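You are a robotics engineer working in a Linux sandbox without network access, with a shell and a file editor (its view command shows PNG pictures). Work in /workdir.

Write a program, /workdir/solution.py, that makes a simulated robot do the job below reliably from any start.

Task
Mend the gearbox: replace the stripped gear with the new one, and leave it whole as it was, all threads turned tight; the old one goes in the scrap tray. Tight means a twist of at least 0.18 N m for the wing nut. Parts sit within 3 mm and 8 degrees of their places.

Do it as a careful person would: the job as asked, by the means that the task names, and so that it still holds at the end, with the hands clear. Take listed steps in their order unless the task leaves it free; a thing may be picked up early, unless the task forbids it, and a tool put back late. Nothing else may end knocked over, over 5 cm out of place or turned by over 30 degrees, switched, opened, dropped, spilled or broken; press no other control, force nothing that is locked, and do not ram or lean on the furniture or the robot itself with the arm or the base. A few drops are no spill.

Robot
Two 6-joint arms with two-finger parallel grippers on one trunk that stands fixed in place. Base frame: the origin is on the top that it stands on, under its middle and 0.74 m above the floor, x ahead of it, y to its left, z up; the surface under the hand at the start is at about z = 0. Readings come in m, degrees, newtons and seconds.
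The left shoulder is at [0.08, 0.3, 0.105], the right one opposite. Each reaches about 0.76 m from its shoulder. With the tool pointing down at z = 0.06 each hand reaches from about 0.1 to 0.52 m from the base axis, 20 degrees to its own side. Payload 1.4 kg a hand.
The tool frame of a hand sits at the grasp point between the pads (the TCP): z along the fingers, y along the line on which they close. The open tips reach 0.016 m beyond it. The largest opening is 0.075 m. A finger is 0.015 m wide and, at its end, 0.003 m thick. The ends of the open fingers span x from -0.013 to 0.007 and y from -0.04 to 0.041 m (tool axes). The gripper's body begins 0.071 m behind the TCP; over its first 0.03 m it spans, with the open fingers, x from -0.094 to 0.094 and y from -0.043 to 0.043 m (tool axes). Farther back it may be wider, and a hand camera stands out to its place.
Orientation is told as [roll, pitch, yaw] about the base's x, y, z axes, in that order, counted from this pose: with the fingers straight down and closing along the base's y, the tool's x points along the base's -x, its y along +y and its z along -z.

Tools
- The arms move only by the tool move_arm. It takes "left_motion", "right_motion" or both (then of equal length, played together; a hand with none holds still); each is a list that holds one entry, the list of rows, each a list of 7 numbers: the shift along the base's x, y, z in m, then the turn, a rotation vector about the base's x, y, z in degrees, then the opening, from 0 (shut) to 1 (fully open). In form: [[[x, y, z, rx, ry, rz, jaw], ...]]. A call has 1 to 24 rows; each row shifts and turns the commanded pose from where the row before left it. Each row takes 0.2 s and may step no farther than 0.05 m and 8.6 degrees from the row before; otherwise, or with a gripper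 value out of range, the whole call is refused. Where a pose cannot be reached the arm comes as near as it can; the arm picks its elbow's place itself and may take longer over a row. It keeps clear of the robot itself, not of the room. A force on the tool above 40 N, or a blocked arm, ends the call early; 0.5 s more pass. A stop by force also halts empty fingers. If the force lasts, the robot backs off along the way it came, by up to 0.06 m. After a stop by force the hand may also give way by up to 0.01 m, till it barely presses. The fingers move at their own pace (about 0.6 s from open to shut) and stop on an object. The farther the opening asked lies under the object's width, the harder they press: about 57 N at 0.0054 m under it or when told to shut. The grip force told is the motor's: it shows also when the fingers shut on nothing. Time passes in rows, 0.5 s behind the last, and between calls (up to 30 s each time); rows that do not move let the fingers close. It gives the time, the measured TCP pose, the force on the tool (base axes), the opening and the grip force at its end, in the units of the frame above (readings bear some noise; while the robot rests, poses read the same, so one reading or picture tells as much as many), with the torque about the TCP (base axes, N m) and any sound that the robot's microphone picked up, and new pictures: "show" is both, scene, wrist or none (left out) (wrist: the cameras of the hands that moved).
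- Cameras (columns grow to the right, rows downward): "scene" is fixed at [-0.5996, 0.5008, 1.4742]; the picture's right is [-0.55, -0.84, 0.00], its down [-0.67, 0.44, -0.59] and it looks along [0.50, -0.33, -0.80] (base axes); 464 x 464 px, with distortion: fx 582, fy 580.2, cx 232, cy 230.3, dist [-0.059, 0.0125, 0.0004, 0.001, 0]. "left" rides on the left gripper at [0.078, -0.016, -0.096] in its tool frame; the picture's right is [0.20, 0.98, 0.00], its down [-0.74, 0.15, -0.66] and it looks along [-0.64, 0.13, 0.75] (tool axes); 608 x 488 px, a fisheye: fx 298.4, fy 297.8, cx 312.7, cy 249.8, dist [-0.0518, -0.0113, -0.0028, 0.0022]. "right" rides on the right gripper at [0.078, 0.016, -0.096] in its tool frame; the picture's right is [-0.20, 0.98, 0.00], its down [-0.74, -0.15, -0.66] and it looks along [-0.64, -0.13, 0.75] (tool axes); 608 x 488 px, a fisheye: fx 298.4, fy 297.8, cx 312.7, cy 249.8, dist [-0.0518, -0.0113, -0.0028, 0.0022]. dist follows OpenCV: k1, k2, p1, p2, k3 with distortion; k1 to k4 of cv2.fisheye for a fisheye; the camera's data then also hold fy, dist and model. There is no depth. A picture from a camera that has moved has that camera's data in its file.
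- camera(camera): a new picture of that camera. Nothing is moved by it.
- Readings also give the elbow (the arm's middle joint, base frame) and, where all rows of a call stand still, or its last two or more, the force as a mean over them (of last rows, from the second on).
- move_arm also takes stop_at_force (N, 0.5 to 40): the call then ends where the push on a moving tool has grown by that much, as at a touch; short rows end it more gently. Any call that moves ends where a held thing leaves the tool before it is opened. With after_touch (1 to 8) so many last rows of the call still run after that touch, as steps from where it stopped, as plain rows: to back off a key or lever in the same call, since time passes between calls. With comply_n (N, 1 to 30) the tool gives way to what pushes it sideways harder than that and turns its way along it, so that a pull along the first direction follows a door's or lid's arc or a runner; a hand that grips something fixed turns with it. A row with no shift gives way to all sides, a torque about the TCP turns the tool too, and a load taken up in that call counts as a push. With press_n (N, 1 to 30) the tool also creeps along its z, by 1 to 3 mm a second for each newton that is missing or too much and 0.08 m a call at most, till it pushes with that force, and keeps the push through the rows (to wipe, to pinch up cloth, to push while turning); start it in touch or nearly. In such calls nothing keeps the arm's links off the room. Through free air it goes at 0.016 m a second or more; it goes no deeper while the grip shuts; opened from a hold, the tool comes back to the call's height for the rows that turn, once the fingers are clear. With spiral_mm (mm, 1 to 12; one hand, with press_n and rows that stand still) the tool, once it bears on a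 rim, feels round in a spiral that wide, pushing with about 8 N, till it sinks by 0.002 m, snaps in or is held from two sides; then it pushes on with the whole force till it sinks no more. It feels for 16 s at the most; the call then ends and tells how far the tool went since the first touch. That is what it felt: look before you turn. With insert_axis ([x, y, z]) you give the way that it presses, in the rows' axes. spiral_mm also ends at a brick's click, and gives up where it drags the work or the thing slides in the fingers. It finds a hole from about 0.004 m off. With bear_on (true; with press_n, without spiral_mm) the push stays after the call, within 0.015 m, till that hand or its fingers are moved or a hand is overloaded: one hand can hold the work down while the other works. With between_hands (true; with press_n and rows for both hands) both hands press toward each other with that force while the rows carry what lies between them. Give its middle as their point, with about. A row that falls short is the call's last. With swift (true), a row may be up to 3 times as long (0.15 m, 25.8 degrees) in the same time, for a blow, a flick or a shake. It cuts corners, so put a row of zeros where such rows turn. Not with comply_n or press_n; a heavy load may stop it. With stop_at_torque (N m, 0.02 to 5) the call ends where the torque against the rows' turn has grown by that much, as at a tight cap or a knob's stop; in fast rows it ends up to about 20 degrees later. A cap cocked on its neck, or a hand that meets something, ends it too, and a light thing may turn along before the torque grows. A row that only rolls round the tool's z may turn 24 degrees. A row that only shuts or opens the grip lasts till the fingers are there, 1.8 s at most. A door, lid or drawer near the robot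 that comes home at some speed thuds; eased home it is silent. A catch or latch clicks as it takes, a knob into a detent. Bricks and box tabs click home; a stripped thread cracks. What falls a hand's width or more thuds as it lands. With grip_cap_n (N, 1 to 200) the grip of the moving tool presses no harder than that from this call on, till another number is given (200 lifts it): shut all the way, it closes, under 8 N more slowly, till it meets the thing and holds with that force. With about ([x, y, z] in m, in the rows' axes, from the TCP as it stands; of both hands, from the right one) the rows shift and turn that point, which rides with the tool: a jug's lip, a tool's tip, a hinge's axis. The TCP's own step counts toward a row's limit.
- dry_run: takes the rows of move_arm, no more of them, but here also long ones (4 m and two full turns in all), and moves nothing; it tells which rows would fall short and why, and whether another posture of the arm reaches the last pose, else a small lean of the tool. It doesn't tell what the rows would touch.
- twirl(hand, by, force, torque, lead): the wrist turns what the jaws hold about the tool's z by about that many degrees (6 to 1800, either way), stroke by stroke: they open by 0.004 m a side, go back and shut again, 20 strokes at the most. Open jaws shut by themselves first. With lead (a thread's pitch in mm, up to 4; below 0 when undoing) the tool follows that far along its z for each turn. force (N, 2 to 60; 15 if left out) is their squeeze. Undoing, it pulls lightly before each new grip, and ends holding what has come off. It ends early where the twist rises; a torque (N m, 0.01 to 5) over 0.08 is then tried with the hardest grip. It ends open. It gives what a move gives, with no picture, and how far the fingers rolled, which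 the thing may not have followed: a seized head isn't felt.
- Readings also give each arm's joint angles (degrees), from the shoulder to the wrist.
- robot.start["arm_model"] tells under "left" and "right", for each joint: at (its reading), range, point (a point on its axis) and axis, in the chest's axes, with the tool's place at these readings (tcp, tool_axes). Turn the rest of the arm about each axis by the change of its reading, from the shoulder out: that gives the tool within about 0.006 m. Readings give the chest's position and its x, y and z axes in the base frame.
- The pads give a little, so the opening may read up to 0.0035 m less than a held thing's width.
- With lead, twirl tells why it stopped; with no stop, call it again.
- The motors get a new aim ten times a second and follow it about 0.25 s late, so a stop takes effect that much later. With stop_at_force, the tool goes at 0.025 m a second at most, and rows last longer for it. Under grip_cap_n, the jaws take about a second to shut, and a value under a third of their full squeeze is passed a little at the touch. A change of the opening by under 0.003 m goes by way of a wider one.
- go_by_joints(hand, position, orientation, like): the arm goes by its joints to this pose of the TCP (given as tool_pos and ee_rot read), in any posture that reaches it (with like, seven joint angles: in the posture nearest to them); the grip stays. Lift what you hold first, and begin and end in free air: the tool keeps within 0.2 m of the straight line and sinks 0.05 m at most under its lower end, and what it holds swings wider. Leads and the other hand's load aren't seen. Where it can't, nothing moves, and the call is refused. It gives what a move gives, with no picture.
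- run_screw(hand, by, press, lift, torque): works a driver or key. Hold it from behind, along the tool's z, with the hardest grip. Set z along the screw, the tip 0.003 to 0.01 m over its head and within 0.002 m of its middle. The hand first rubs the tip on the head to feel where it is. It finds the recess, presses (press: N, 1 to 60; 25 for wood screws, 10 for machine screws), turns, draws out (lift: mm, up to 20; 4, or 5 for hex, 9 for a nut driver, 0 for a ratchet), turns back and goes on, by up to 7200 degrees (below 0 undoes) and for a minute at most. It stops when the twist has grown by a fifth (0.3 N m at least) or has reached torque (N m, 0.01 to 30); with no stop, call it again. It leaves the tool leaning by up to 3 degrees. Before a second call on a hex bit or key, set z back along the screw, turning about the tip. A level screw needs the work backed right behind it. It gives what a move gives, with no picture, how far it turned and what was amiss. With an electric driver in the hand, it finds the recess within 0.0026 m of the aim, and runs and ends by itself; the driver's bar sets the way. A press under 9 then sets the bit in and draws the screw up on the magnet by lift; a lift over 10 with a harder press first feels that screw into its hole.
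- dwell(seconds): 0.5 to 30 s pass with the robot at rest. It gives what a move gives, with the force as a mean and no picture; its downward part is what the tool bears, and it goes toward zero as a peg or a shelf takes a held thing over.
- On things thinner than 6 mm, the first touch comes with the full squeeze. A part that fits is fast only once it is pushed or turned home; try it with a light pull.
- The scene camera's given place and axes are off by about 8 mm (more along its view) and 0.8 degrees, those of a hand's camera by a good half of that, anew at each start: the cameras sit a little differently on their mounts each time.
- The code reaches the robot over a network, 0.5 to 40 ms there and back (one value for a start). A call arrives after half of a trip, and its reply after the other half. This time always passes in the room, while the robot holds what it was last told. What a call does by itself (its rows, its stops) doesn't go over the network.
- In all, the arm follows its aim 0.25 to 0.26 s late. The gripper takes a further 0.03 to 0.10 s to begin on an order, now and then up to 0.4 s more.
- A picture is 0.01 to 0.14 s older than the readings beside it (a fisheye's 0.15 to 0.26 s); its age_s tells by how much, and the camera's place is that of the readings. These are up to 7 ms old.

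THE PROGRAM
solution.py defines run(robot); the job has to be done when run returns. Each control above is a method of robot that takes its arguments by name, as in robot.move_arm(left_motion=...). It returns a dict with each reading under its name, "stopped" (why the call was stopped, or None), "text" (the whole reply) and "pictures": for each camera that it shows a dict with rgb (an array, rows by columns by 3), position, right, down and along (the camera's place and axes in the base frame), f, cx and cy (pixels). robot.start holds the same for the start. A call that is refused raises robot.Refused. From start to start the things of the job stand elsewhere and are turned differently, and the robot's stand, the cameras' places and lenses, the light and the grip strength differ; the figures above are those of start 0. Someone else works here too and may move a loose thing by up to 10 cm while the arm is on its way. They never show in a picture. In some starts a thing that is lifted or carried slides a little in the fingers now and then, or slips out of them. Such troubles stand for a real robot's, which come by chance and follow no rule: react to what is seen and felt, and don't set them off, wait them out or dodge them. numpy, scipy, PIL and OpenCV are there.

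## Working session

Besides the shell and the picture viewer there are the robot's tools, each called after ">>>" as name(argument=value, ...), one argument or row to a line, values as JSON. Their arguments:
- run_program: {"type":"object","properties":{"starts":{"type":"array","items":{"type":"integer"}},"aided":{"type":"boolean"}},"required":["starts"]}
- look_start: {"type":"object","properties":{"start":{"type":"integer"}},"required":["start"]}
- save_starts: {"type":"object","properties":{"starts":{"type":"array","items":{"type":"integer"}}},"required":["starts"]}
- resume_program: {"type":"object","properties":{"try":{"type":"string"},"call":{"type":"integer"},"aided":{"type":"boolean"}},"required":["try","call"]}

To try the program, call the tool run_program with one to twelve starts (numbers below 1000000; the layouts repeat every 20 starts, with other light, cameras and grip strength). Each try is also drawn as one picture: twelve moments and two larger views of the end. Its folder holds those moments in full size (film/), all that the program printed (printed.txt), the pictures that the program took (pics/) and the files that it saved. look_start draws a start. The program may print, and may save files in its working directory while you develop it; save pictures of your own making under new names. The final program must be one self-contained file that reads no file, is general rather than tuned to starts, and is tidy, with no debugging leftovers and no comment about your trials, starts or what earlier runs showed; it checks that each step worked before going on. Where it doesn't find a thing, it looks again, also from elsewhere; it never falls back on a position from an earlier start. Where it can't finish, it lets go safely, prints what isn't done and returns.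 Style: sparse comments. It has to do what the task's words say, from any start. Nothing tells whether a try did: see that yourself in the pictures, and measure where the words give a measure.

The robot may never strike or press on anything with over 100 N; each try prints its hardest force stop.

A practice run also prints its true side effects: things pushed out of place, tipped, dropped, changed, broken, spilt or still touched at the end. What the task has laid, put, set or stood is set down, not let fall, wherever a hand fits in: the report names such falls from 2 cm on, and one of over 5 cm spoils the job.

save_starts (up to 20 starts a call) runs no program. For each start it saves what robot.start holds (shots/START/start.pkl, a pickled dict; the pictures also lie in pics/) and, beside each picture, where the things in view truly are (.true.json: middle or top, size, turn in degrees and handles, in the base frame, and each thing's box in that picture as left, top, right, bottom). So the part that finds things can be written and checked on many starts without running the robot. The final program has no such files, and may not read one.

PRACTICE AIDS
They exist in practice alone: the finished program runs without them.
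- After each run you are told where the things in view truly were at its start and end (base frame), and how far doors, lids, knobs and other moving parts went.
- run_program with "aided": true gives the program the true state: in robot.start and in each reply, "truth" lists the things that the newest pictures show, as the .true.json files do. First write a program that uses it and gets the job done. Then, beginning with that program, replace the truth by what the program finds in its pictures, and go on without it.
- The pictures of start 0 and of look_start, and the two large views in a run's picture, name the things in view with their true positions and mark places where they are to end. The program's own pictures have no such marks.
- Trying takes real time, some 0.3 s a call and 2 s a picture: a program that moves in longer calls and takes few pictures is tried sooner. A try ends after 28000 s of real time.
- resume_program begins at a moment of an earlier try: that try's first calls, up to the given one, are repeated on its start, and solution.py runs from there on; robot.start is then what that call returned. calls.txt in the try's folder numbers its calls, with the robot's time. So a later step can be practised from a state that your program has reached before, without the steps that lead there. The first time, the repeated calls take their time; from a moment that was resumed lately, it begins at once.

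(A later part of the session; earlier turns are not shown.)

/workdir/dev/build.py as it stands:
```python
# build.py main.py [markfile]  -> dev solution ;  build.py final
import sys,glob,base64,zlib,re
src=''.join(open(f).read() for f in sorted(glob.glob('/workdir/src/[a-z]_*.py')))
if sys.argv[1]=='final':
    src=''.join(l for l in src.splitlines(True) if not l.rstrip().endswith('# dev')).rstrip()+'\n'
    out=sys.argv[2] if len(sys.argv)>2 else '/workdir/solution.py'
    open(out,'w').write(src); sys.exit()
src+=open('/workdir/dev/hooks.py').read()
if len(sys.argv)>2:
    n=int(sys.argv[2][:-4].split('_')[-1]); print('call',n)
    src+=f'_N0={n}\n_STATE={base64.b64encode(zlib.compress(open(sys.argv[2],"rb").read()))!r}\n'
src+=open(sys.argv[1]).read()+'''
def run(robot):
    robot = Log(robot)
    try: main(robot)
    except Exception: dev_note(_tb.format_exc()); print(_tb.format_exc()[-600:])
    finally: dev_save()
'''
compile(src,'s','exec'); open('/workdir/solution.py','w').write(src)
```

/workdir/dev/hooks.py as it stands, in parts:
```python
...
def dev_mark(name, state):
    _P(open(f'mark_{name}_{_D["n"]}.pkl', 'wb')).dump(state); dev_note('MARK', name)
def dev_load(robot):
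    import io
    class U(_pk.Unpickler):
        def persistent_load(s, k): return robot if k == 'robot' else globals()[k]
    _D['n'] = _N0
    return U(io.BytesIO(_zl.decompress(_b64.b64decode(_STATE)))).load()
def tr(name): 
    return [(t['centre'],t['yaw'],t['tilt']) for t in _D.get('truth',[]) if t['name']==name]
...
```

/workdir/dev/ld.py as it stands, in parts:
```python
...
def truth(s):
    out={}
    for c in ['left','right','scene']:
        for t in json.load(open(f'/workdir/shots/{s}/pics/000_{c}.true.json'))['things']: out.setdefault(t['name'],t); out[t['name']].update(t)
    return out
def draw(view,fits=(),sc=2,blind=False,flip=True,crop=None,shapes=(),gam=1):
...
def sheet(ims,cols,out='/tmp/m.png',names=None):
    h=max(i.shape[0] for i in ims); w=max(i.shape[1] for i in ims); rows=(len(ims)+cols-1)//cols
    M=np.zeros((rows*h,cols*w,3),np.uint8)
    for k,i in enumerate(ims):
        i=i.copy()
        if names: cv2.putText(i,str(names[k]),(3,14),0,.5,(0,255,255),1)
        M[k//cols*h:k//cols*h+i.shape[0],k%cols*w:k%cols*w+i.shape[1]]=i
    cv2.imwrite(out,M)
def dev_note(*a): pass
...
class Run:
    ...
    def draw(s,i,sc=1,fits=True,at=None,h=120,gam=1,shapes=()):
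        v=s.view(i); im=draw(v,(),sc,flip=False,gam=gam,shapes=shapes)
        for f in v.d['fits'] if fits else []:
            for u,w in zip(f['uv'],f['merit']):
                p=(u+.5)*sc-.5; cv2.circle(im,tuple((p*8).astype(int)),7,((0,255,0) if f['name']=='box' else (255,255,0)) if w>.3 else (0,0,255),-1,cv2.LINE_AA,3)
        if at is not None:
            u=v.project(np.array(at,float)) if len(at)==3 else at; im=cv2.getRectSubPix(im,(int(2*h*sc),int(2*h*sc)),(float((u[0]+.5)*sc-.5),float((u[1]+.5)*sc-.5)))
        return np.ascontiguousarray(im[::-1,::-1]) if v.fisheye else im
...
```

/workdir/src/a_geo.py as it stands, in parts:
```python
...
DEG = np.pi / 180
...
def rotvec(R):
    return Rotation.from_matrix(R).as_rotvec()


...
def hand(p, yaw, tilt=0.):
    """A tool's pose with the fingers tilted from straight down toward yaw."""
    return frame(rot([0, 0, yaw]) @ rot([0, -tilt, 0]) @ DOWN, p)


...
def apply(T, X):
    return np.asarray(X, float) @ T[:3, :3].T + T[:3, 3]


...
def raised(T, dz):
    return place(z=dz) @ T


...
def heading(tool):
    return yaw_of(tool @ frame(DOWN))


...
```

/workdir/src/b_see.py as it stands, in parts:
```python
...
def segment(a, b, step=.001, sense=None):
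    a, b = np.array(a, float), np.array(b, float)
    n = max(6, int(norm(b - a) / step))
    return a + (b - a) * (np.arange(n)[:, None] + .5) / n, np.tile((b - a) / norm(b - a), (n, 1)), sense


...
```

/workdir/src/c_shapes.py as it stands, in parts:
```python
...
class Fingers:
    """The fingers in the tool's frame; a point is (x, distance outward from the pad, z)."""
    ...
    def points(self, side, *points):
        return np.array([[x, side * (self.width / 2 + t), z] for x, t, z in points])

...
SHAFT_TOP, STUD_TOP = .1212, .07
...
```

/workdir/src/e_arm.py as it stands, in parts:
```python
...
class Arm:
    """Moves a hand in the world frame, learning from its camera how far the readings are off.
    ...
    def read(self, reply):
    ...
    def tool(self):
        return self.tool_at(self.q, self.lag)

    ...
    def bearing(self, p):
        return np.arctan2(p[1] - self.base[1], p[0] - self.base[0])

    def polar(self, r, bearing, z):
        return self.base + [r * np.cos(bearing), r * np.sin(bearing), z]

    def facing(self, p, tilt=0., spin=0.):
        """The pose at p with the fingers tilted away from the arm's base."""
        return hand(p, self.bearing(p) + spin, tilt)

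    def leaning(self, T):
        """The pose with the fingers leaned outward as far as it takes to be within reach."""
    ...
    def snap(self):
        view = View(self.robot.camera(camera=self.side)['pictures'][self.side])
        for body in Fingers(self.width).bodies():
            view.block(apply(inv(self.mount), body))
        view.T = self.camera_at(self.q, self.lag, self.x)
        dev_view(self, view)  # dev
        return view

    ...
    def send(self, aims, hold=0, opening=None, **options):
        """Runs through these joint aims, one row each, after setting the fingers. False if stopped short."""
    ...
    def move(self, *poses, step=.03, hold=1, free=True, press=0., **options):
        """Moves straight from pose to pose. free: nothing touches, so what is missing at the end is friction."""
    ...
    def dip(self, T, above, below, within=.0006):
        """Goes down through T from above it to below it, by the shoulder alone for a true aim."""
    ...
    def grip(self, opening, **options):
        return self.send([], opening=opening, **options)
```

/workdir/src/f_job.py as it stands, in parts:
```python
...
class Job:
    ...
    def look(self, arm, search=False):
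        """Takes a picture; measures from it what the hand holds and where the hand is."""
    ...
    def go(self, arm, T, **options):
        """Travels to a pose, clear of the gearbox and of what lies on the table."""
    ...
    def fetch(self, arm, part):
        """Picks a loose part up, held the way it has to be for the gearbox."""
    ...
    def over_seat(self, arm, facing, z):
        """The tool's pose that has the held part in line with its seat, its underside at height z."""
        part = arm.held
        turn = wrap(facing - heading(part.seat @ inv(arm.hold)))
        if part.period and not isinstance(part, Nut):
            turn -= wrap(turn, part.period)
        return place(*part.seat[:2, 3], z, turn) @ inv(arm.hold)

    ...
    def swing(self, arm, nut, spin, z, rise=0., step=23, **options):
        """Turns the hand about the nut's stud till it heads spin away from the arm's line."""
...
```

View /tmp/m.png

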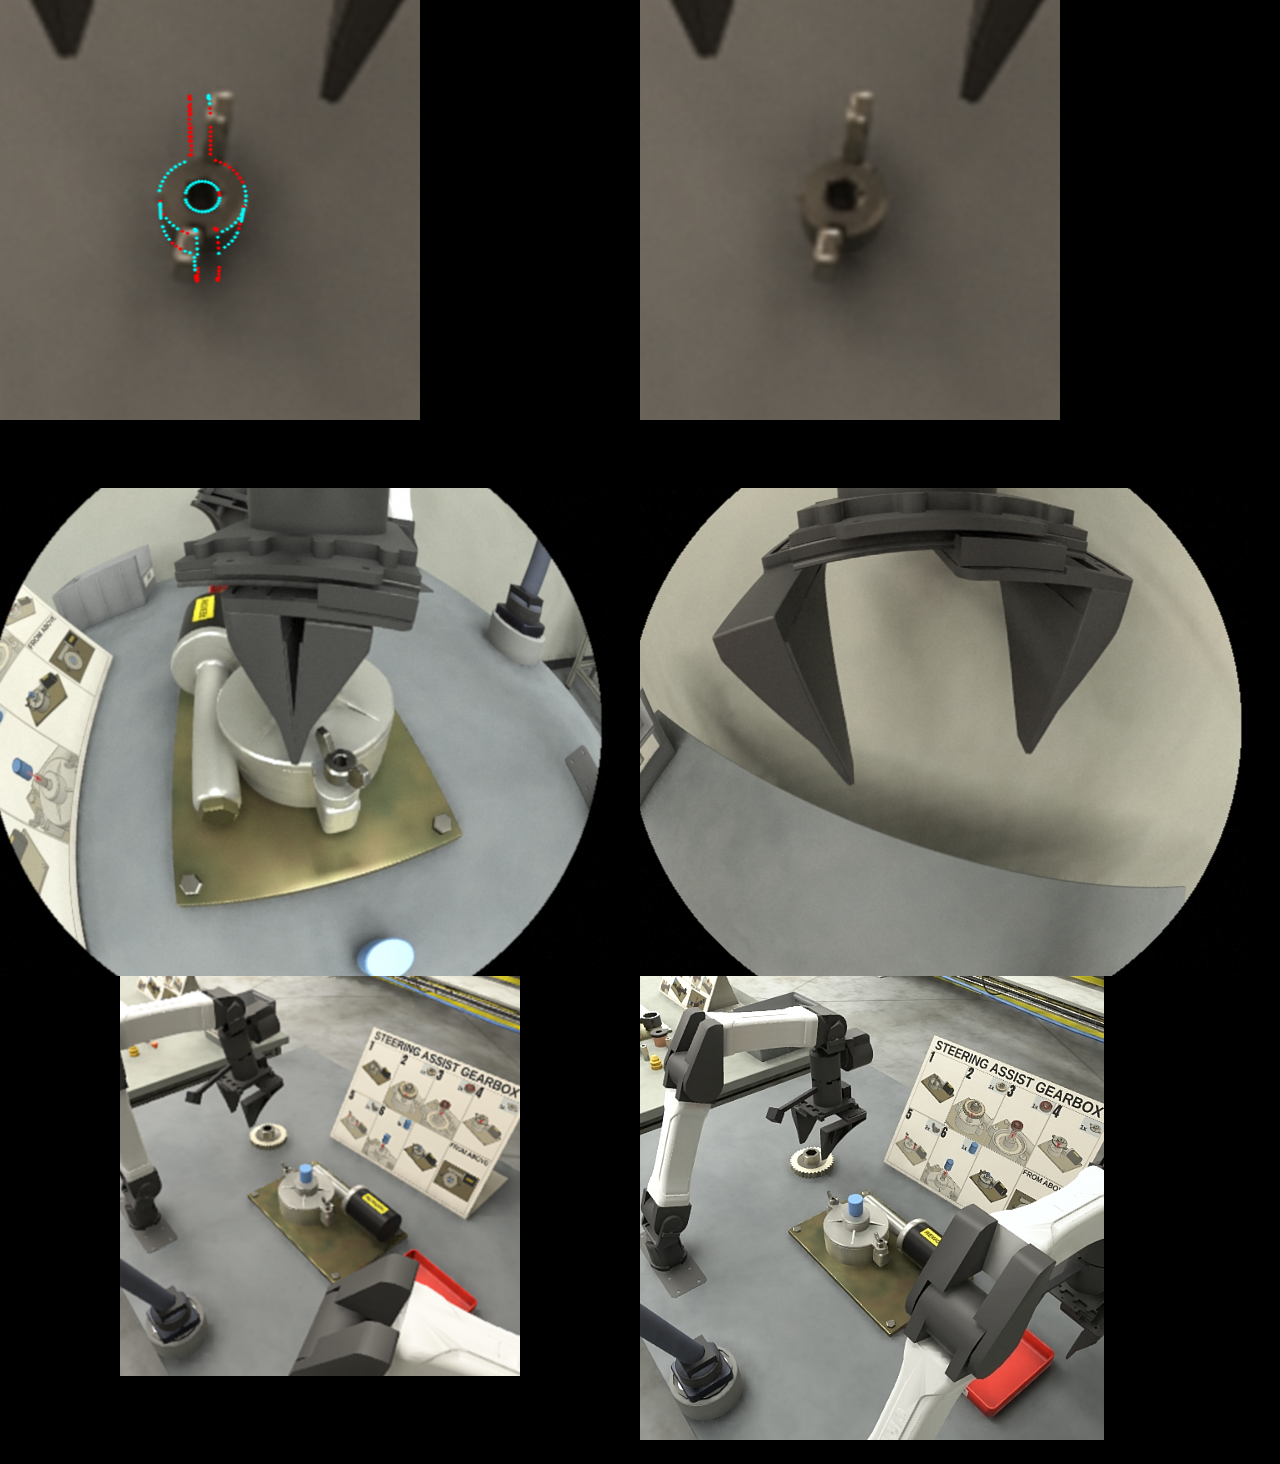

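```bash
cd /workdir; cat > exp/e12.py <<'EOF'
def main(robot):
    J=dev_load(robot); L,R=J.arms['left'],J.arms['right']
    dev_note(np.degrees(L.chain.limits))
    L.grip(0)
    p=np.array([-.12,-.03,.13])
    J.go(R,R.facing(R.polar(.2,R.bearing(p),.12),40*DEG))
    for h,w in ((-90,0.014),(-90,.05),(-140,.014),(-20,.014),(0,.05)):
        J.go(L,hand(p,h*DEG),opening=w,hold=2); J.look(L); v=J.look(R); dev_note('POSE',v.id,L.width,L.tool.round(5).tolist())
EOF
python dev/build.py exp/e12.py runs/017_start0/mark_s0_30.pkl; python - <<'EOF'
exec(open('/workdir/dev/ld.py').read())
sheet([cv2.resize(cv2.imread(f'/workdir/shots/{s}/pics/000_scene.png'),(300,300),interpolation=cv2.INTER_AREA) for s in range(20)],5,names=list(range(20)))
EOF
```

```text
call 30
```

>>> resume_program(
  try="017_start0",
  call=30,
  aided=true,
)

```text
start 0: the program ran to its end; ended at 74 s after 23 calls; force stops 0; side effects: none; picture: runs/018_start0/film.png
truly, at the start (base frame, m): new gear middle [0.27, 0.321, 0.018], turned 151.0 degrees; gearbox cover middle [0.31, 0.05, 0.072], turned -90.0 degrees; wing nut middle [0.31, 0.123, 0.073], turned -90.0 degrees; wing nut middle [0.31, -0.023, 0.073], turned -90.0 degrees; spline cap middle [0.31, 0.05, 0.108], turned -90.0 degrees; scrap tray top [0.32, -0.27, 0.004], turned -90.0 degrees; scrap tray middle [0.32, -0.27, 0.015], turned -90.0 degrees; leaflet middle [0.599, 0.079, 0.133], turned -70.0 degrees; parts bin middle [0.665, -0.48, 0.063], turned -88.0 degrees
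truly, at the end (base frame, m): new gear middle [0.27, 0.321, 0.018], turned 151.0 degrees; gearbox cover middle [0.31, 0.05, 0.072], turned -90.0 degrees; wing nut middle [0.31, 0.123, 0.073], turned -90.0 degrees; wing nut middle [0.31, -0.023, 0.073], turned -90.0 degrees; spline cap middle [0.31, 0.05, 0.108], turned -90.0 degrees; scrap tray top [0.32, -0.27, 0.004], turned -90.0 degrees; scrap tray middle [0.32, -0.27, 0.015], turned -90.0 degrees; leaflet middle [0.599, 0.079, 0.133], turned -70.0 degrees
```

View /tmp/m.png

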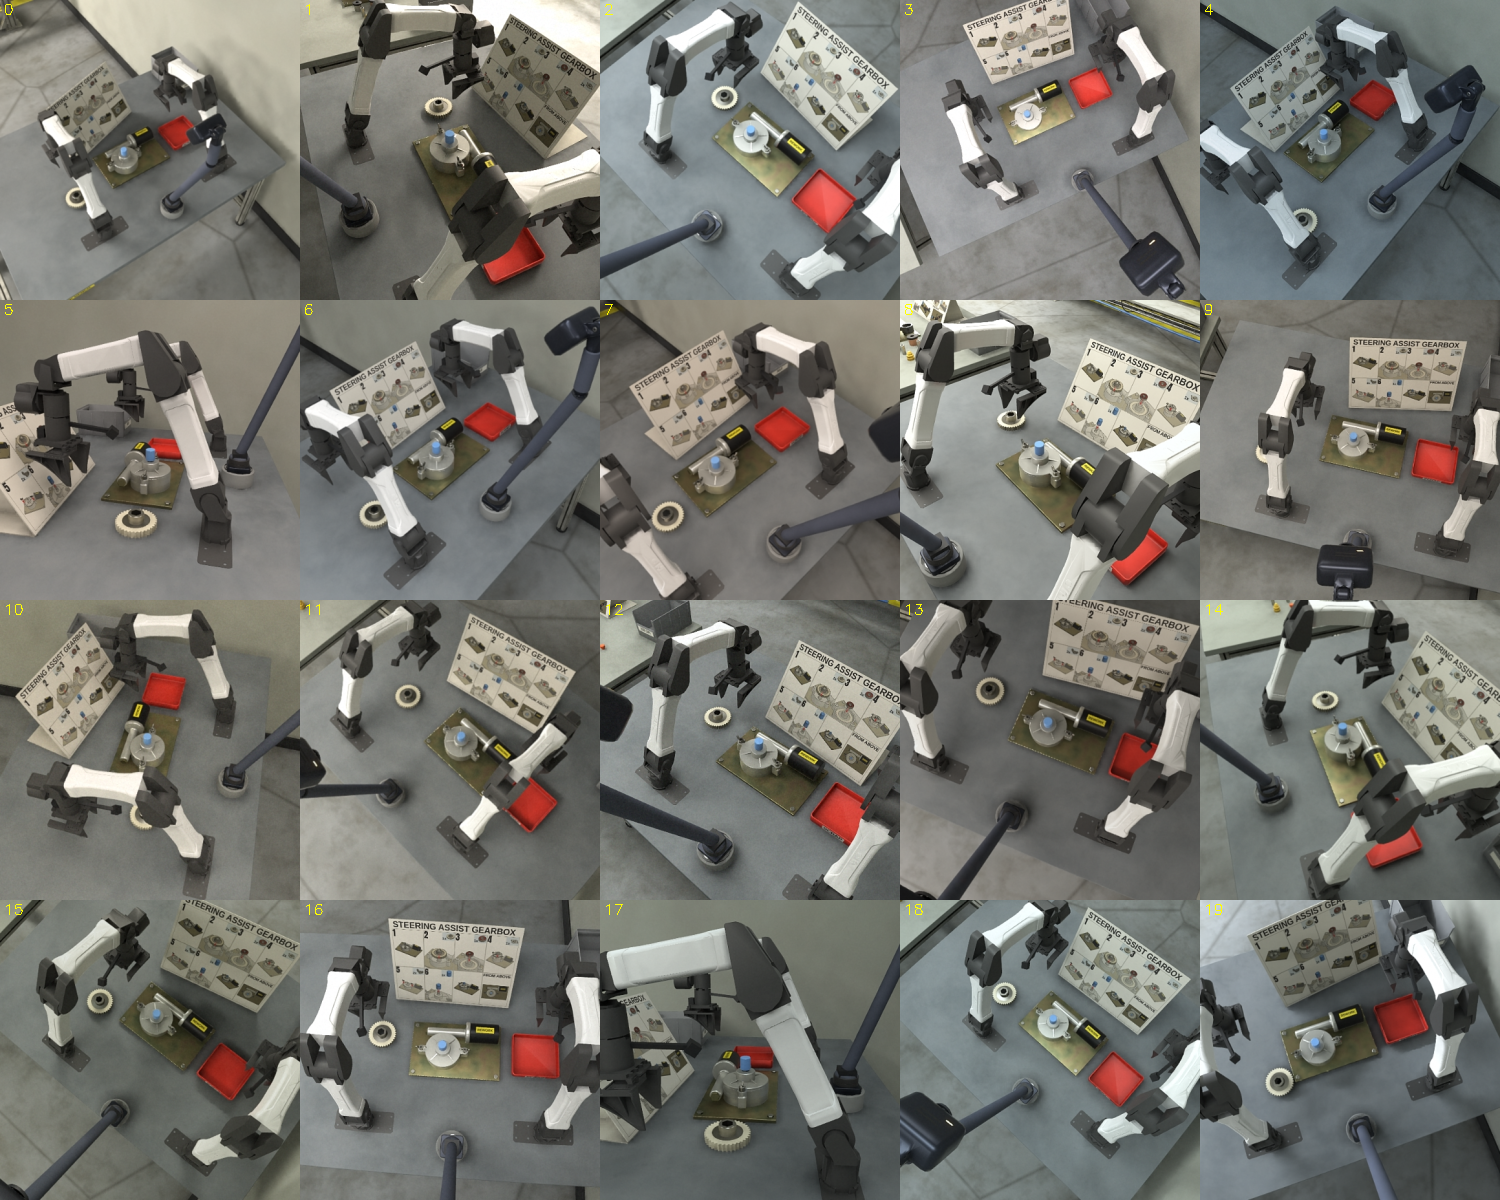

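```bash
cd /workdir; grep -v " view \| move " runs/018_start0/dev.txt | cut -c1-150; python - <<'EOF'
exec(open('dev/ld.py').read())
R=Run('018_start0'); ims=[]
for l in open('runs/018_start0/dev.txt'):
    if 'POSE' in l:
        p=l.split(None,4); i=int(p[2]); w=float(p[3]); T=np.array(eval(p[4])); F=Fingers(w)
        X=[]
        for s in (1,-1):
            P=F.points(s,F.ROOT,F.HEEL,F.TIP,*F.FRONT)
            X+= [apply(T,segment(a,b,.002)[0]) for a,b in zip(P,P[1:])]
        ims.append(R.draw(i,sc=3,fits=False,at=apply(T,[-.03,0,-.03]),h=105,gam=.55,shapes=X))
sheet(ims[:4]+ims[4:],3)
EOF
```

```text
30 [[-148.  173.]
 [ -88.  118.]
 [   2.  175.]
 [ -88.   88.]
 [   2.  178.]
 [-118.  118.]]
32 SHORT time_s: 46.5 | right_tool_pos: [0.1329, -0.1138, 0.1313] | right_ee_rot: [5.6, -43.5, 62.1] | right_force: [1.5, 0.4, 4.8] | right_moment: [-
33 SHORT time_s: 47.3 | right_tool_pos: [0.133, -0.1133, 0.1312] | right_ee_rot: [5.7, -43.7, 62.1] | right_force: [0.9, 1.0, 5.1] | right_moment: [-0
36 fit box 0.67 623 [ 1.02  0.59  1.82 -0.07 -0.22  0.17]
37 fit box 0.54 735 [ 0.92  0.84 -2.24 -0.28  0.04  0.02]
37 POSE 1 0.014 [[0.00989, 0.99985, -0.01395, -0.12446], [0.99988, -0.01006, -0.012, -0.03518], [-0.01214, -0.01383, -0.99983, 0.12869], [0.0, 0.0, 0.
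38 SHORT time_s: 55.3 | right_tool_pos: [0.1329, -0.1128, 0.1312] | right_ee_rot: [5.8, -43.8, 62.1] | right_force: [1.1, 1.4, 7.1] | right_moment: [-
40 fit box 0.66 634 [ 0.31  0.21  0.14 -0.01 -0.    0.03]
41 fit box 0.53 733 [-0.    0.3   0.02 -0.03  0.02  0.05]
41 POSE 3 0.05 [[0.01164, 0.99981, -0.0158, -0.12534], [0.99993, -0.01166, -0.00112, -0.03175], [-0.0013, -0.01579, -0.99987, 0.12839], [0.0, 0.0, 0.0
42 SHORT time_s: 58.9 | right_tool_pos: [0.133, -0.1126, 0.1312] | right_ee_rot: [5.8, -43.8, 62.1] | right_force: [0.6, 1.2, 6.3] | right_moment: [-0
44 fit box 0.71 410 [-0.21 -0.62  0.83 -0.04  0.04 -0.09]
45 fit box 0.54 733 [ 0.04  0.1  -0.01 -0.01  0.01  0.  ]
45 POSE 5 0.014 [[0.76496, 0.64394, -0.01339, -0.12427], [0.64396, -0.76505, -0.00315, -0.03042], [-0.01228, -0.00621, -0.99991, 0.12941], [0.0, 0.0, 
46 SHORT time_s: 64.1 | right_tool_pos: [0.133, -0.1125, 0.1312] | right_ee_rot: [5.8, -43.9, 62.1] | right_force: [0.7, 1.5, 6.5] | right_moment: [-0
48 fit box 0.62 344 [ 0.64 -0.64 -0.89 -0.11  0.12 -0.1 ]
49 fit box 0.55 730 [ 0.09  0.07  0.09 -0.01  0.    0.  ]
49 POSE 7 0.014 [[-0.92881, 0.37049, -0.00761, -0.12572], [0.37053, 0.92881, -0.00471, -0.03221], [0.00532, -0.00719, -0.99996, 0.12938], [0.0, 0.0, 0
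50 SHORT time_s: 70.7 | right_tool_pos: [0.133, -0.1123, 0.1312] | right_ee_rot: [5.8, -43.9, 62.1] | right_force: [0.9, 1.0, 7.0] | right_moment: [-0
52 fit box 0.62 465 [ 0.19 -0.61 -0.31  0.07  0.06 -0.06]
53 fit box 0.53 725 [ 0.06  0.05  0.03 -0.01  0.    0.  ]
53 POSE 9 0.05 [[-0.99962, 0.02658, -0.00772, -0.1247], [0.02662, 0.99963, -0.00558, -0.03008], [0.00757, -0.00578, -0.99995, 0.13071], [0.0, 0.0, 0.0
53 real 109 sim 73.7
```

View /tmp/m.png

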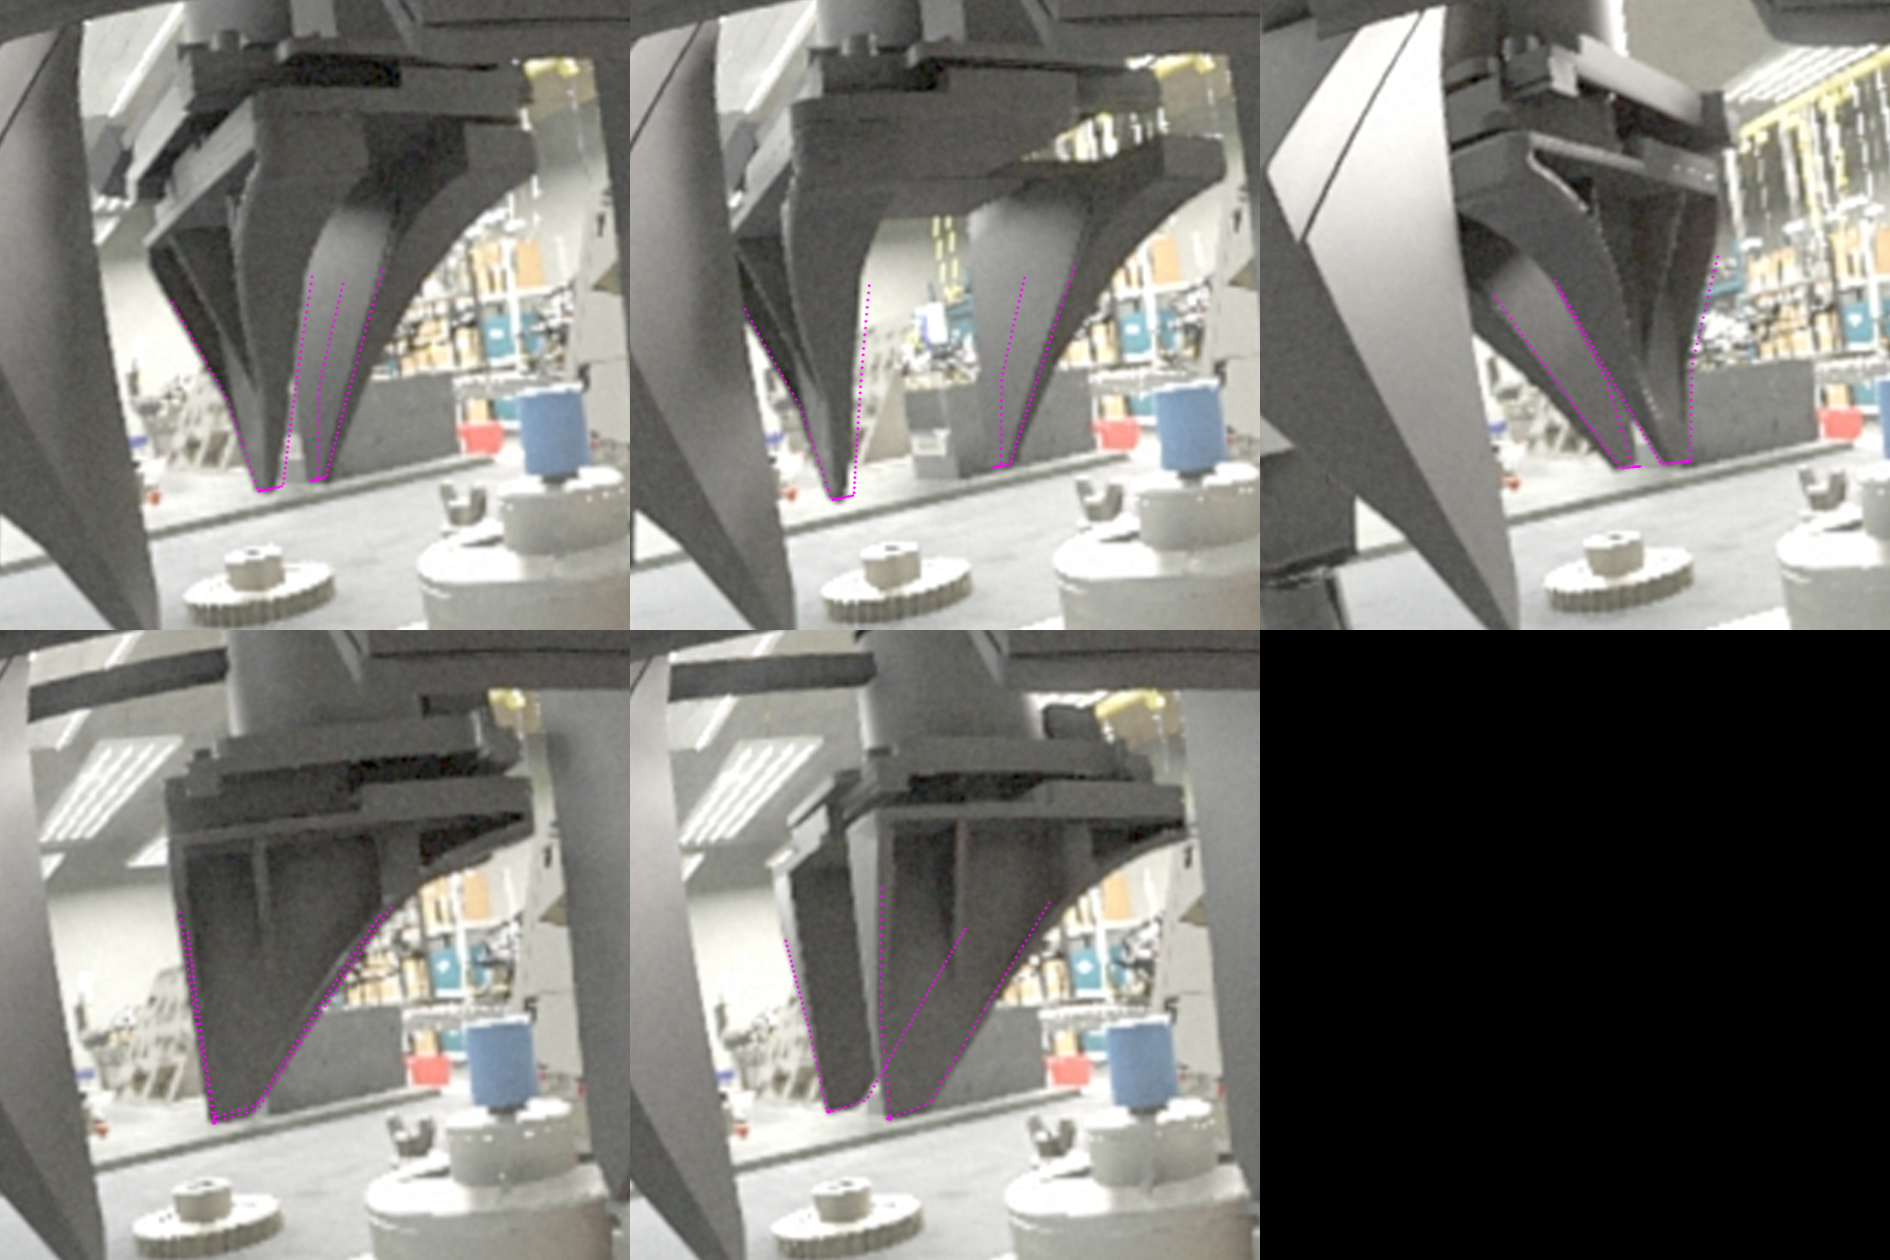

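```bash
cd /workdir; cat > exp/e13.py <<'EOF'
def show(J,A,name):
    dev_note(name,A.reply['time_s'],'xyz',(A.tool[:3,3]*1e3).round(1),'head',round(heading(A.tool)/DEG,1),'lag',np.degrees(A.q_aim-A.q).round(2),'w',A.width,A.reply[A.side+'_grasp_force'],A.reply[A.side+'_force'],A.reply[A.side+'_moment'],A.reply.get('heard',''),A.reply['stopped'],tr('wing nut')[:1])
def main(robot):
    J=dev_load(robot); A=J.arms['left']; nut=J.nuts[0]; J.fetch(A,nut)
    toward = A.bearing(nut.seat[:3, 3])
    J.go(A, A.leaning(J.over_seat(A, toward, STUD_TOP + .015))); J.look(A)
    A.move(J.over_seat(A, toward, STUD_TOP + .008), step=.006); J.look(A)
    A.dip(J.over_seat(A, toward, STUD_TOP), .004, .005, .0008); show(J,A,'dip'); dev_mark('dip',J)
    for k in range(4): A.send([],3); show(J,A,'wait')
    J.look(A)
    for a in (20,40,60,80,100,60,20,-20,-60,-90):
        J.swing(A,nut,a*DEG,STUD_TOP-.002,step=8,press=3,free=False); show(J,A,f'swing{a}'); A.snap()
    A.move(raised(A.tool,.007),step=.003,free=False); show(J,A,'pull')
EOF
python dev/build.py exp/e13.py runs/017_start8/mark_s9_321.pkl
```

```text
call 321
```

>>> resume_program(
  try="017_start8",
  call=321,
  aided=true,
)

```text
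start 8: the program ran to its end; ended at 523 s after 47 calls; force stops 0; side effects: none; picture: runs/019_start8/film.png
truly, at the start (base frame, m): new gear middle [0.437, 0.369, 0.018], turned 110.0 degrees; gearbox cover middle [0.36, 0.1, 0.072], turned -90.0 degrees; wing nut middle [0.36, 0.173, 0.073], turned -90.0 degrees; wing nut middle [0.36, 0.027, 0.073], turned -90.0 degrees; spline cap middle [0.36, 0.1, 0.108], turned -90.0 degrees; scrap tray top [0.37, -0.22, 0.004], turned -90.0 degrees; scrap tray middle [0.37, -0.22, 0.015], turned -90.0 degrees; leaflet middle [0.685, 0.073, 0.133], turned -84.0 degrees; parts bin middle [0.715, -0.43, 0.063], turned -88.0 degrees
truly, at the end (base frame, m): gearbox cover middle [0.361, 0.1, 0.072], turned -90.0 degrees; wing nut middle [0.36, 0.173, 0.079], turned 86.0 degrees; wing nut middle [0.307, 0.365, 0.01], turned 175.0 degrees; spline cap middle [0.357, 0.275, 0.016], turned -61.0 degrees; stripped gear middle [0.389, -0.229, 0.022], turned -132.0 degrees; scrap tray top [0.37, -0.22, 0.004], turned -90.0 degrees; scrap tray middle [0.37, -0.22, 0.015], turned -90.0 degrees; leaflet middle [0.685, 0.073, 0.133], turned -84.0 degrees; parts bin middle [0.715, -0.43, 0.063], turned -88.0 degrees
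```

```bash
cd /workdir; grep -v " view \| move \|settle" runs/019_start8/dev.txt | cut -c1-260; python - <<'EOF'
exec(open('dev/ld.py').read())
R=Run('019_start8'); n=len(R.views)
sheet([R.draw(i,sc=3,at=(300,230),h=52,fits=False,gam=.7) for i in range(2,n)],5,names=[R.views[i]['n'] for i in range(2,n)])
EOF
```

```text
323 fit box 0.58 518 [ 0.16 -0.43 -0.49  0.05 -0.05 -0.04]
323 fit first wing nut 0.6 182 [-67.49 156.51   0.23   0.18   0.08  96.97]
325 fit box 0.47 297 [ 0.1   0.18 -0.51  0.04  0.03 -0.04]
325 fit first wing nut 0.54 179 [-68.76 157.59   0.32  -0.21   0.08  98.37]
330 fit box 0.53 267 [-0.05 -0.43 -0.27  0.02  0.03 -0.09]
333 fit box 0.6 707 [ 1.56 -1.48  0.18 -0.12 -0.14 -0.02]
335 fit box 0.52 697 [-1.3   0.6  -0.04  0.12  0.01 -0.16]
342 dip [ 0.2 -1.4  1.2  0.1 -1.9 -0.5] [-5.0, 0.3, 2.0] 
342 dip 497.6 xyz [-1.5 74.9 88.4] head -21.9 lag [-0.13  1.67 -0.26  0.42 -0.15 -0.04] w 0.0146 58.0 [-5.0, 0.3, 2.0] [0.18, -0.27, -0.01]  None [([0.36, 0.173, 0.079], 157.0, 0)]
342 MARK dip
343 wait 498.8 xyz [-1.5 74.9 88.4] head -21.9 lag [-0.13  1.67 -0.26  0.42 -0.15 -0.04] w 0.0146 58.2 [-4.9, 1.0, 2.8] [0.1, -0.13, -0.03]  None [([0.36, 0.173, 0.079], 157.0, 0)]
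344 wait 499.9 xyz [-1.4 74.9 88.3] head -21.9 lag [-0.17  1.65 -0.23  0.41 -0.25 -0.08] w 0.0146 57.5 [-4.3, 0.9, 2.8] [0.11, -0.12, 0.0]  None [([0.36, 0.173, 0.079], 157.0, 0)]
345 wait 501.0 xyz [-1.4 74.9 88.3] head -21.9 lag [-0.17  1.65 -0.23  0.41 -0.25 -0.08] w 0.0146 58.1 [-3.4, 1.0, 2.2] [0.07, -0.1, 0.05]  None [([0.36, 0.173, 0.079], 157.0, 0)]
346 wait 502.1 xyz [-1.4 74.9 88.3] head -21.9 lag [-0.17  1.65 -0.23  0.41 -0.25 -0.08] w 0.0146 57.5 [-3.8, 0.7, 2.4] [0.14, -0.17, -0.03]  None [([0.36, 0.173, 0.079], 157.0, 0)]
347 fit box 0.45 677 [-0.03  0.64 -0.04  0.07  0.07  0.04]
348 swing20 503.8 xyz [-0.3 73.3 87.9] head -4.5 lag [-0.69 -0.49  1.21 -1.68  0.65  2.07] w 0.014 58.8 [4.7, -1.5, 4.9] [-0.13, 0.08, -0.25]  None [([0.36, 0.173, 0.079], 158.0, 0)]
350 swing40 505.3 xyz [-1.7 70.9 87.4] head 6.1 lag [-2.07 -0.34  1.15 -0.67 -1.14  9.39] w 0.0162 57.6 [4.0, -2.9, 5.4] [0.43, -0.03, -1.64]  None [([0.36, 0.173, 0.079], 159.0, 0)]
352 swing60 506.9 xyz [-0.6 69.5 87.2] head 22.8 lag [-2.04 -0.56  1.5   0.43 -0.41 12.74] w 0.0227 59.1 [5.5, -1.2, 5.1] [0.13, 0.0, -1.85]  None [([0.36, 0.173, 0.079], 159.0, 0)]
354 swing80 508.6 xyz [ 7.  74.1 87.1] head 49.3 lag [-1.01 -0.43  1.46  1.61 -0.53  7.63] w 0.0251 57.9 [4.8, 0.0, 4.5] [-0.08, -0.08, -1.11]  None [([0.36, 0.173, 0.079], 158.0, 0)]
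356 SHORT time_s: 510.7 | left_tool_pos: [0.3638, 0.1842, 0.0811] | left_ee_rot: [-1.2, -3.5, 77.3] | left_force: [-0.2, 0.2, 0.4] | left_moment: [-0.03, 0.12, 0.01] | left_width: 0.0 | left_grasp_force: 39.0 | left_joint angles: [14.9, 10.6, 0.0, 102.5, 65.9,
356 swing100 510.7 xyz [ 3.7 87.1 83.7] head 78.2 lag [0. 0. 0. 0. 0. 0.] w 0.0 39.0 [-0.2, 0.2, 0.4] [-0.03, 0.12, 0.01]  stopped in row 5 (left hand): the held thing left the tool; the commanded pose is now the measured one [([0.36, 0.173, 0.079], 126.0, 0)]
358 swing60 512.8 xyz [ 8.4 86.2 82.6] head 38.3 lag [ 0.78  0.87 -0.13  0.35 -1.76 -0.35] w 0.0 39.0 [-3.1, 4.3, -0.9] [-0.05, 0.02, 0.05]  None [([0.36, 0.173, 0.079], 126.0, 0)]
360 swing20 515.0 xyz [11.6 82.2 82.7] head -2.1 lag [ 0.57  1.2  -0.67  1.17 -1.37 -0.22] w 0.0 39.6 [-4.3, 2.0, -0.7] [0.08, 0.02, 0.05]  None [([0.36, 0.173, 0.079], 126.0, 0)]
362 swing-20 517.2 xyz [12.3 78.  83.3] head -42.4 lag [ 0.38 -1.52  1.7  -0.17 -1.65 -0.21] w 0.0 39.0 [6.3, -1.6, 2.2] [0.03, 0.03, 0.04]  None [([0.36, 0.173, 0.079], 126.0, 0)]
364 swing-60 519.4 xyz [13.1 72.8 82.9] head -82.6 lag [ 0.41 -1.33  1.31  1.24 -1.82 -0.03] w 0.0 39.7 [5.9, -1.6, 1.8] [0.04, -0.04, 0.04]  None [([0.36, 0.173, 0.079], 115.0, 0)]
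366 swing-90 521.1 xyz [10.5 65.3 82.4] head -112.6 lag [ 0.04 -1.42  1.38  2.08 -0.78 -0.4 ] w 0.0 39.7 [4.9, -3.7, 1.4] [-0.02, -0.05, 0.08]  None [([0.36, 0.173, 0.079], 86.0, 0)]
368 pull 522.5 xyz [10.8 66.  89.8] head -113.0 lag [-0.08 -1.34 -0.9   0.48 -0.06  0.48] w 0.0 39.3 [0.0, -0.2, -2.4] [-0.06, -0.01, 0.04]  None [([0.36, 0.173, 0.079], 86.0, 0)]
368 real 746 sim 522.5
```

View /tmp/m.png

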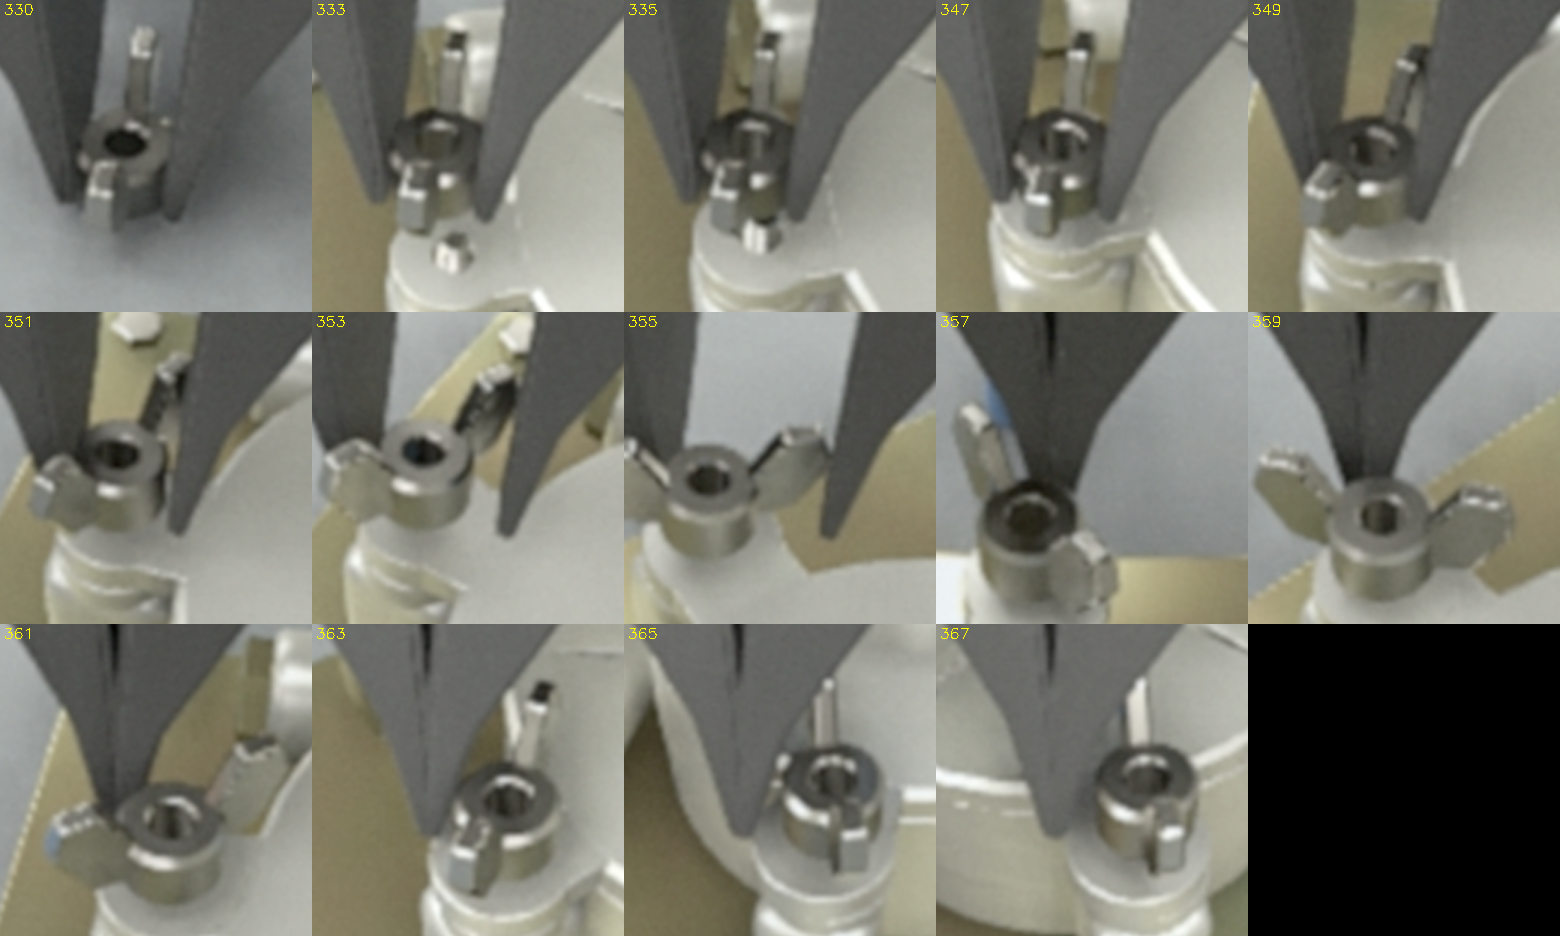

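```bash
cd /workdir; cat > exp/e14.py <<'EOF'
def main(robot):
    A=Arm(robot,'left',np.eye(4)); out=[]
    def probe(poses,key):
        rows=[]; last=A.reading
        for T in poses:
            rows.append([*(T-last)[:3,3].tolist(),*np.degrees(rotvec(T[:3,:3]@last[:3,:3].T)).tolist(),.7]); last=T
        r=robot.dry_run(left_motion=[rows]); out.append((key,poses,r['text'])); return r
    for z in (.012,.04,.1,.16):
        for tilt in (0,12,25):
            for spin in (0,30,-30,60,-60,90,-90):
                r=probe([A.facing(A.polar(r,0,z),tilt*DEG,spin*DEG) for r in np.arange(.28,.075,-.01)],(z,tilt,spin,0))
    dev_note({k:v for k,v in r.items() if k!='pictures'})
    for b in (-60,-75,-90,-105):
        for z,tilt in ((.012,0),(.15,8)):
            for spin in (0,45,-45):
                probe([A.facing(A.polar(r,b*DEG,z),tilt*DEG,spin*DEG) for r in np.arange(.2,.37,.01)],(z,tilt,spin,b))
    _pk.dump(out,open('dry.pkl','wb'))
EOF
python dev/build.py exp/e14.py; python - <<'EOF'
exec(open('/workdir/dev/ld.py').read())
for s in range(20):
    t=truth(s); g=np.array(t['gearbox cover']['centre'][:2]); l=t['leaflet']; a=l['yaw']*DEG; sz=l['size']; c=np.array(l['centre'][:2])-g
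    u=np.array([np.cos(a),np.sin(a)]); v=np.array([-u[1],u[0]])
    print(s,sz,[(c+su*u*sz[0]/2-v*sz[1]/2).round(3) for su in (-1,1)],(np.array(t['new gear']['centre'][:2])-g).round(3))
print(t['scrap tray'])
EOF
```

```text
0 [0.42, 0.193, 0.265] [array([0.126, 0.193]), array([ 0.27 , -0.201])] [-0.04   0.271]
1 [0.42, 0.193, 0.265] [array([0.216, 0.295]), array([ 0.275, -0.121])] [0.057 0.234]
2 [0.42, 0.193, 0.265] [array([0.241, 0.173]), array([ 0.182, -0.243])] [0.061 0.193]
3 [0.42, 0.193, 0.265] [array([0.226, 0.091]), array([ 0.197, -0.328])] [-0.163  0.281]
4 [0.42, 0.193, 0.265] [array([0.143, 0.132]), array([ 0.172, -0.287])] [-0.144  0.272]
5 [0.42, 0.193, 0.265] [array([0.196, 0.303]), array([ 0.232, -0.116])] [-0.012  0.203]
6 [0.42, 0.193, 0.265] [array([0.187, 0.147]), array([ 0.209, -0.273])] [0.005 0.279]
7 [0.42, 0.193, 0.265] [array([0.165, 0.062]), array([ 0.216, -0.355])] [-0.005  0.205]
8 [0.42, 0.193, 0.265] [array([0.207, 0.172]), array([ 0.251, -0.246])] [0.077 0.269]
9 [0.42, 0.193, 0.265] [array([0.164, 0.059]), array([ 0.244, -0.354])] [-0.097  0.316]
10 [0.42, 0.193, 0.265] [array([0.27 , 0.079]), array([ 0.183, -0.331])] [-0.05   0.232]
11 [0.42, 0.193, 0.265] [array([0.163, 0.238]), array([ 0.236, -0.176])] [0.003 0.296]
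12 [0.42, 0.193, 0.265] [array([0.179, 0.112]), array([ 0.135, -0.306])] [0.066 0.245]
13 [0.42, 0.193, 0.265] [array([0.179, 0.096]), array([ 0.23 , -0.321])] [0.054 0.242]
14 [0.42, 0.193, 0.265] [array([0.21 , 0.157]), array([ 0.276, -0.258])] [0.011 0.235]
15 [0.42, 0.193, 0.265] [array([0.186, 0.127]), array([ 0.273, -0.283])] [-0.073  0.219]
16 [0.42, 0.193, 0.265] [array([0.205, 0.194]), array([ 0.19 , -0.226])] [0.059 0.225]
17 [0.42, 0.193, 0.265] [array([0.223, 0.228]), array([ 0.194, -0.191])] [0.019 0.184]
18 [0.42, 0.193, 0.265] [array([0.19 , 0.146]), array([ 0.212, -0.274])] [-0.029  0.248]
19 [0.42, 0.193, 0.265] [array([0.2  , 0.069]), array([ 0.259, -0.347])] [-0.065  0.168]
{'name': 'scrap tray', 'top': [0.32, -0.27, 0.004], 'size': [0.16, 0.15, 0.03], 'yaw': -90.0, 'centre': [0.32, -0.27, 0.015], 'tilt': 0, 'foot_top_z': [0.0, 0.03], 'box': [268, 145, 353, 224]}
```

>>> run_program(
  starts=[4],
  aided=true,
)

```text
start 4: the program ran to its end; ended at 4 s after 108 calls; force stops 0; side effects: none; picture: runs/020_start4/film.png
truly, at the start (base frame, m): new gear middle [0.166, 0.222, 0.018], turned 91.0 degrees; gearbox cover middle [0.31, -0.05, 0.072], turned -90.0 degrees; wing nut middle [0.31, 0.023, 0.073], turned -90.0 degrees; wing nut middle [0.31, -0.123, 0.073], turned -90.0 degrees; spline cap middle [0.31, -0.05, 0.108], turned -90.0 degrees; scrap tray top [0.32, -0.37, 0.004], turned -90.0 degrees; scrap tray middle [0.32, -0.37, 0.015], turned -90.0 degrees; leaflet middle [0.564, -0.121, 0.133], turned -86.0 degrees; parts bin middle [0.665, -0.58, 0.063], turned -88.0 degrees
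truly, at the end (base frame, m): new gear middle [0.166, 0.222, 0.018], turned 91.0 degrees; gearbox cover middle [0.31, -0.05, 0.072], turned -90.0 degrees; wing nut middle [0.31, 0.023, 0.073], turned -90.0 degrees; wing nut middle [0.31, -0.123, 0.073], turned -90.0 degrees; spline cap middle [0.31, -0.05, 0.108], turned -90.0 degrees; scrap tray top [0.32, -0.37, 0.004], turned -90.0 degrees; scrap tray middle [0.32, -0.37, 0.015], turned -90.0 degrees; leaflet middle [0.564, -0.121, 0.133], turned -86.0 degrees; parts bin middle [0.665, -0.58, 0.063], turned -88.0 degrees
```

```bash
cd /workdir; cut -c1-1200 runs/020_start4/dev.txt; python - <<'EOF'
import pickle,re
out=pickle.load(open('/workdir/runs/020_start4/dry.pkl','rb'))
print(out[0][2][:900])
EOF
```

```text
84 {'stopped': None, 'text': 'left hand would fall short: row 8, 9, 10, 11, 12, 13, 14, 15, 16, 17, 18, 19, 20, 21 (row 8: joint 4 at its end (1 is at the shoulder); short by 0.011 m and 0.0 degrees; no clear posture reaches the last pose from here)', 'left hand would fall short': 'row 8, 9, 10, 11, 12, 13, 14, 15, 16, 17, 18, 19, 20, 21 (row 8: joint 4 at its end (1 is at the shoulder); short by 0.011 m and 0.0 degrees; no clear posture reaches the last pose from here)', 'truth': [{'name': 'new gear', 'centre': [0.166, 0.222, 0.018], 'size': [0.1, 0.098, 0.036], 'yaw': 91.0, 'tilt': 0, 'foot_top_z': [0.0, 0.036]}, {'name': 'gearbox cover', 'centre': [0.31, -0.05, 0.072], 'size': [0.17, 0.122, 0.031], 'yaw': -90.0, 'tilt': 0, 'foot_top_z': [0.056, 0.087]}, {'name': 'wing nut', 'centre': [0.31, 0.023, 0.073], 'size': [0.038, 0.016, 0.02], 'yaw': -90.0, 'tilt': 0, 'foot_top_z': [0.063, 0.083]}, {'name': 'wing nut', 'centre': [0.31, -0.123, 0.073], 'size': [0.038, 0.016, 0.02], 'yaw': -90.0, 'tilt': 0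, 'foot_top_z': [0.063, 0.083]}, {'name': 'spline cap', 'centre': [0.31, -0.05, 0.108], 'size': [0.027, 0.027, 0.032], 'yaw': -90.0, 'tilt': 0, 'foot_top_z': [0.092, 0.124]}, {'name': 'sc
108 real 59 sim None
left hand would fall short: row 13, 14, 15, 16, 17, 18, 19, 20, 21 (row 13: the arm would meet the robot's body; short by 0.006 m and 0.0 degrees; no clear posture reaches the last pose from here)
```

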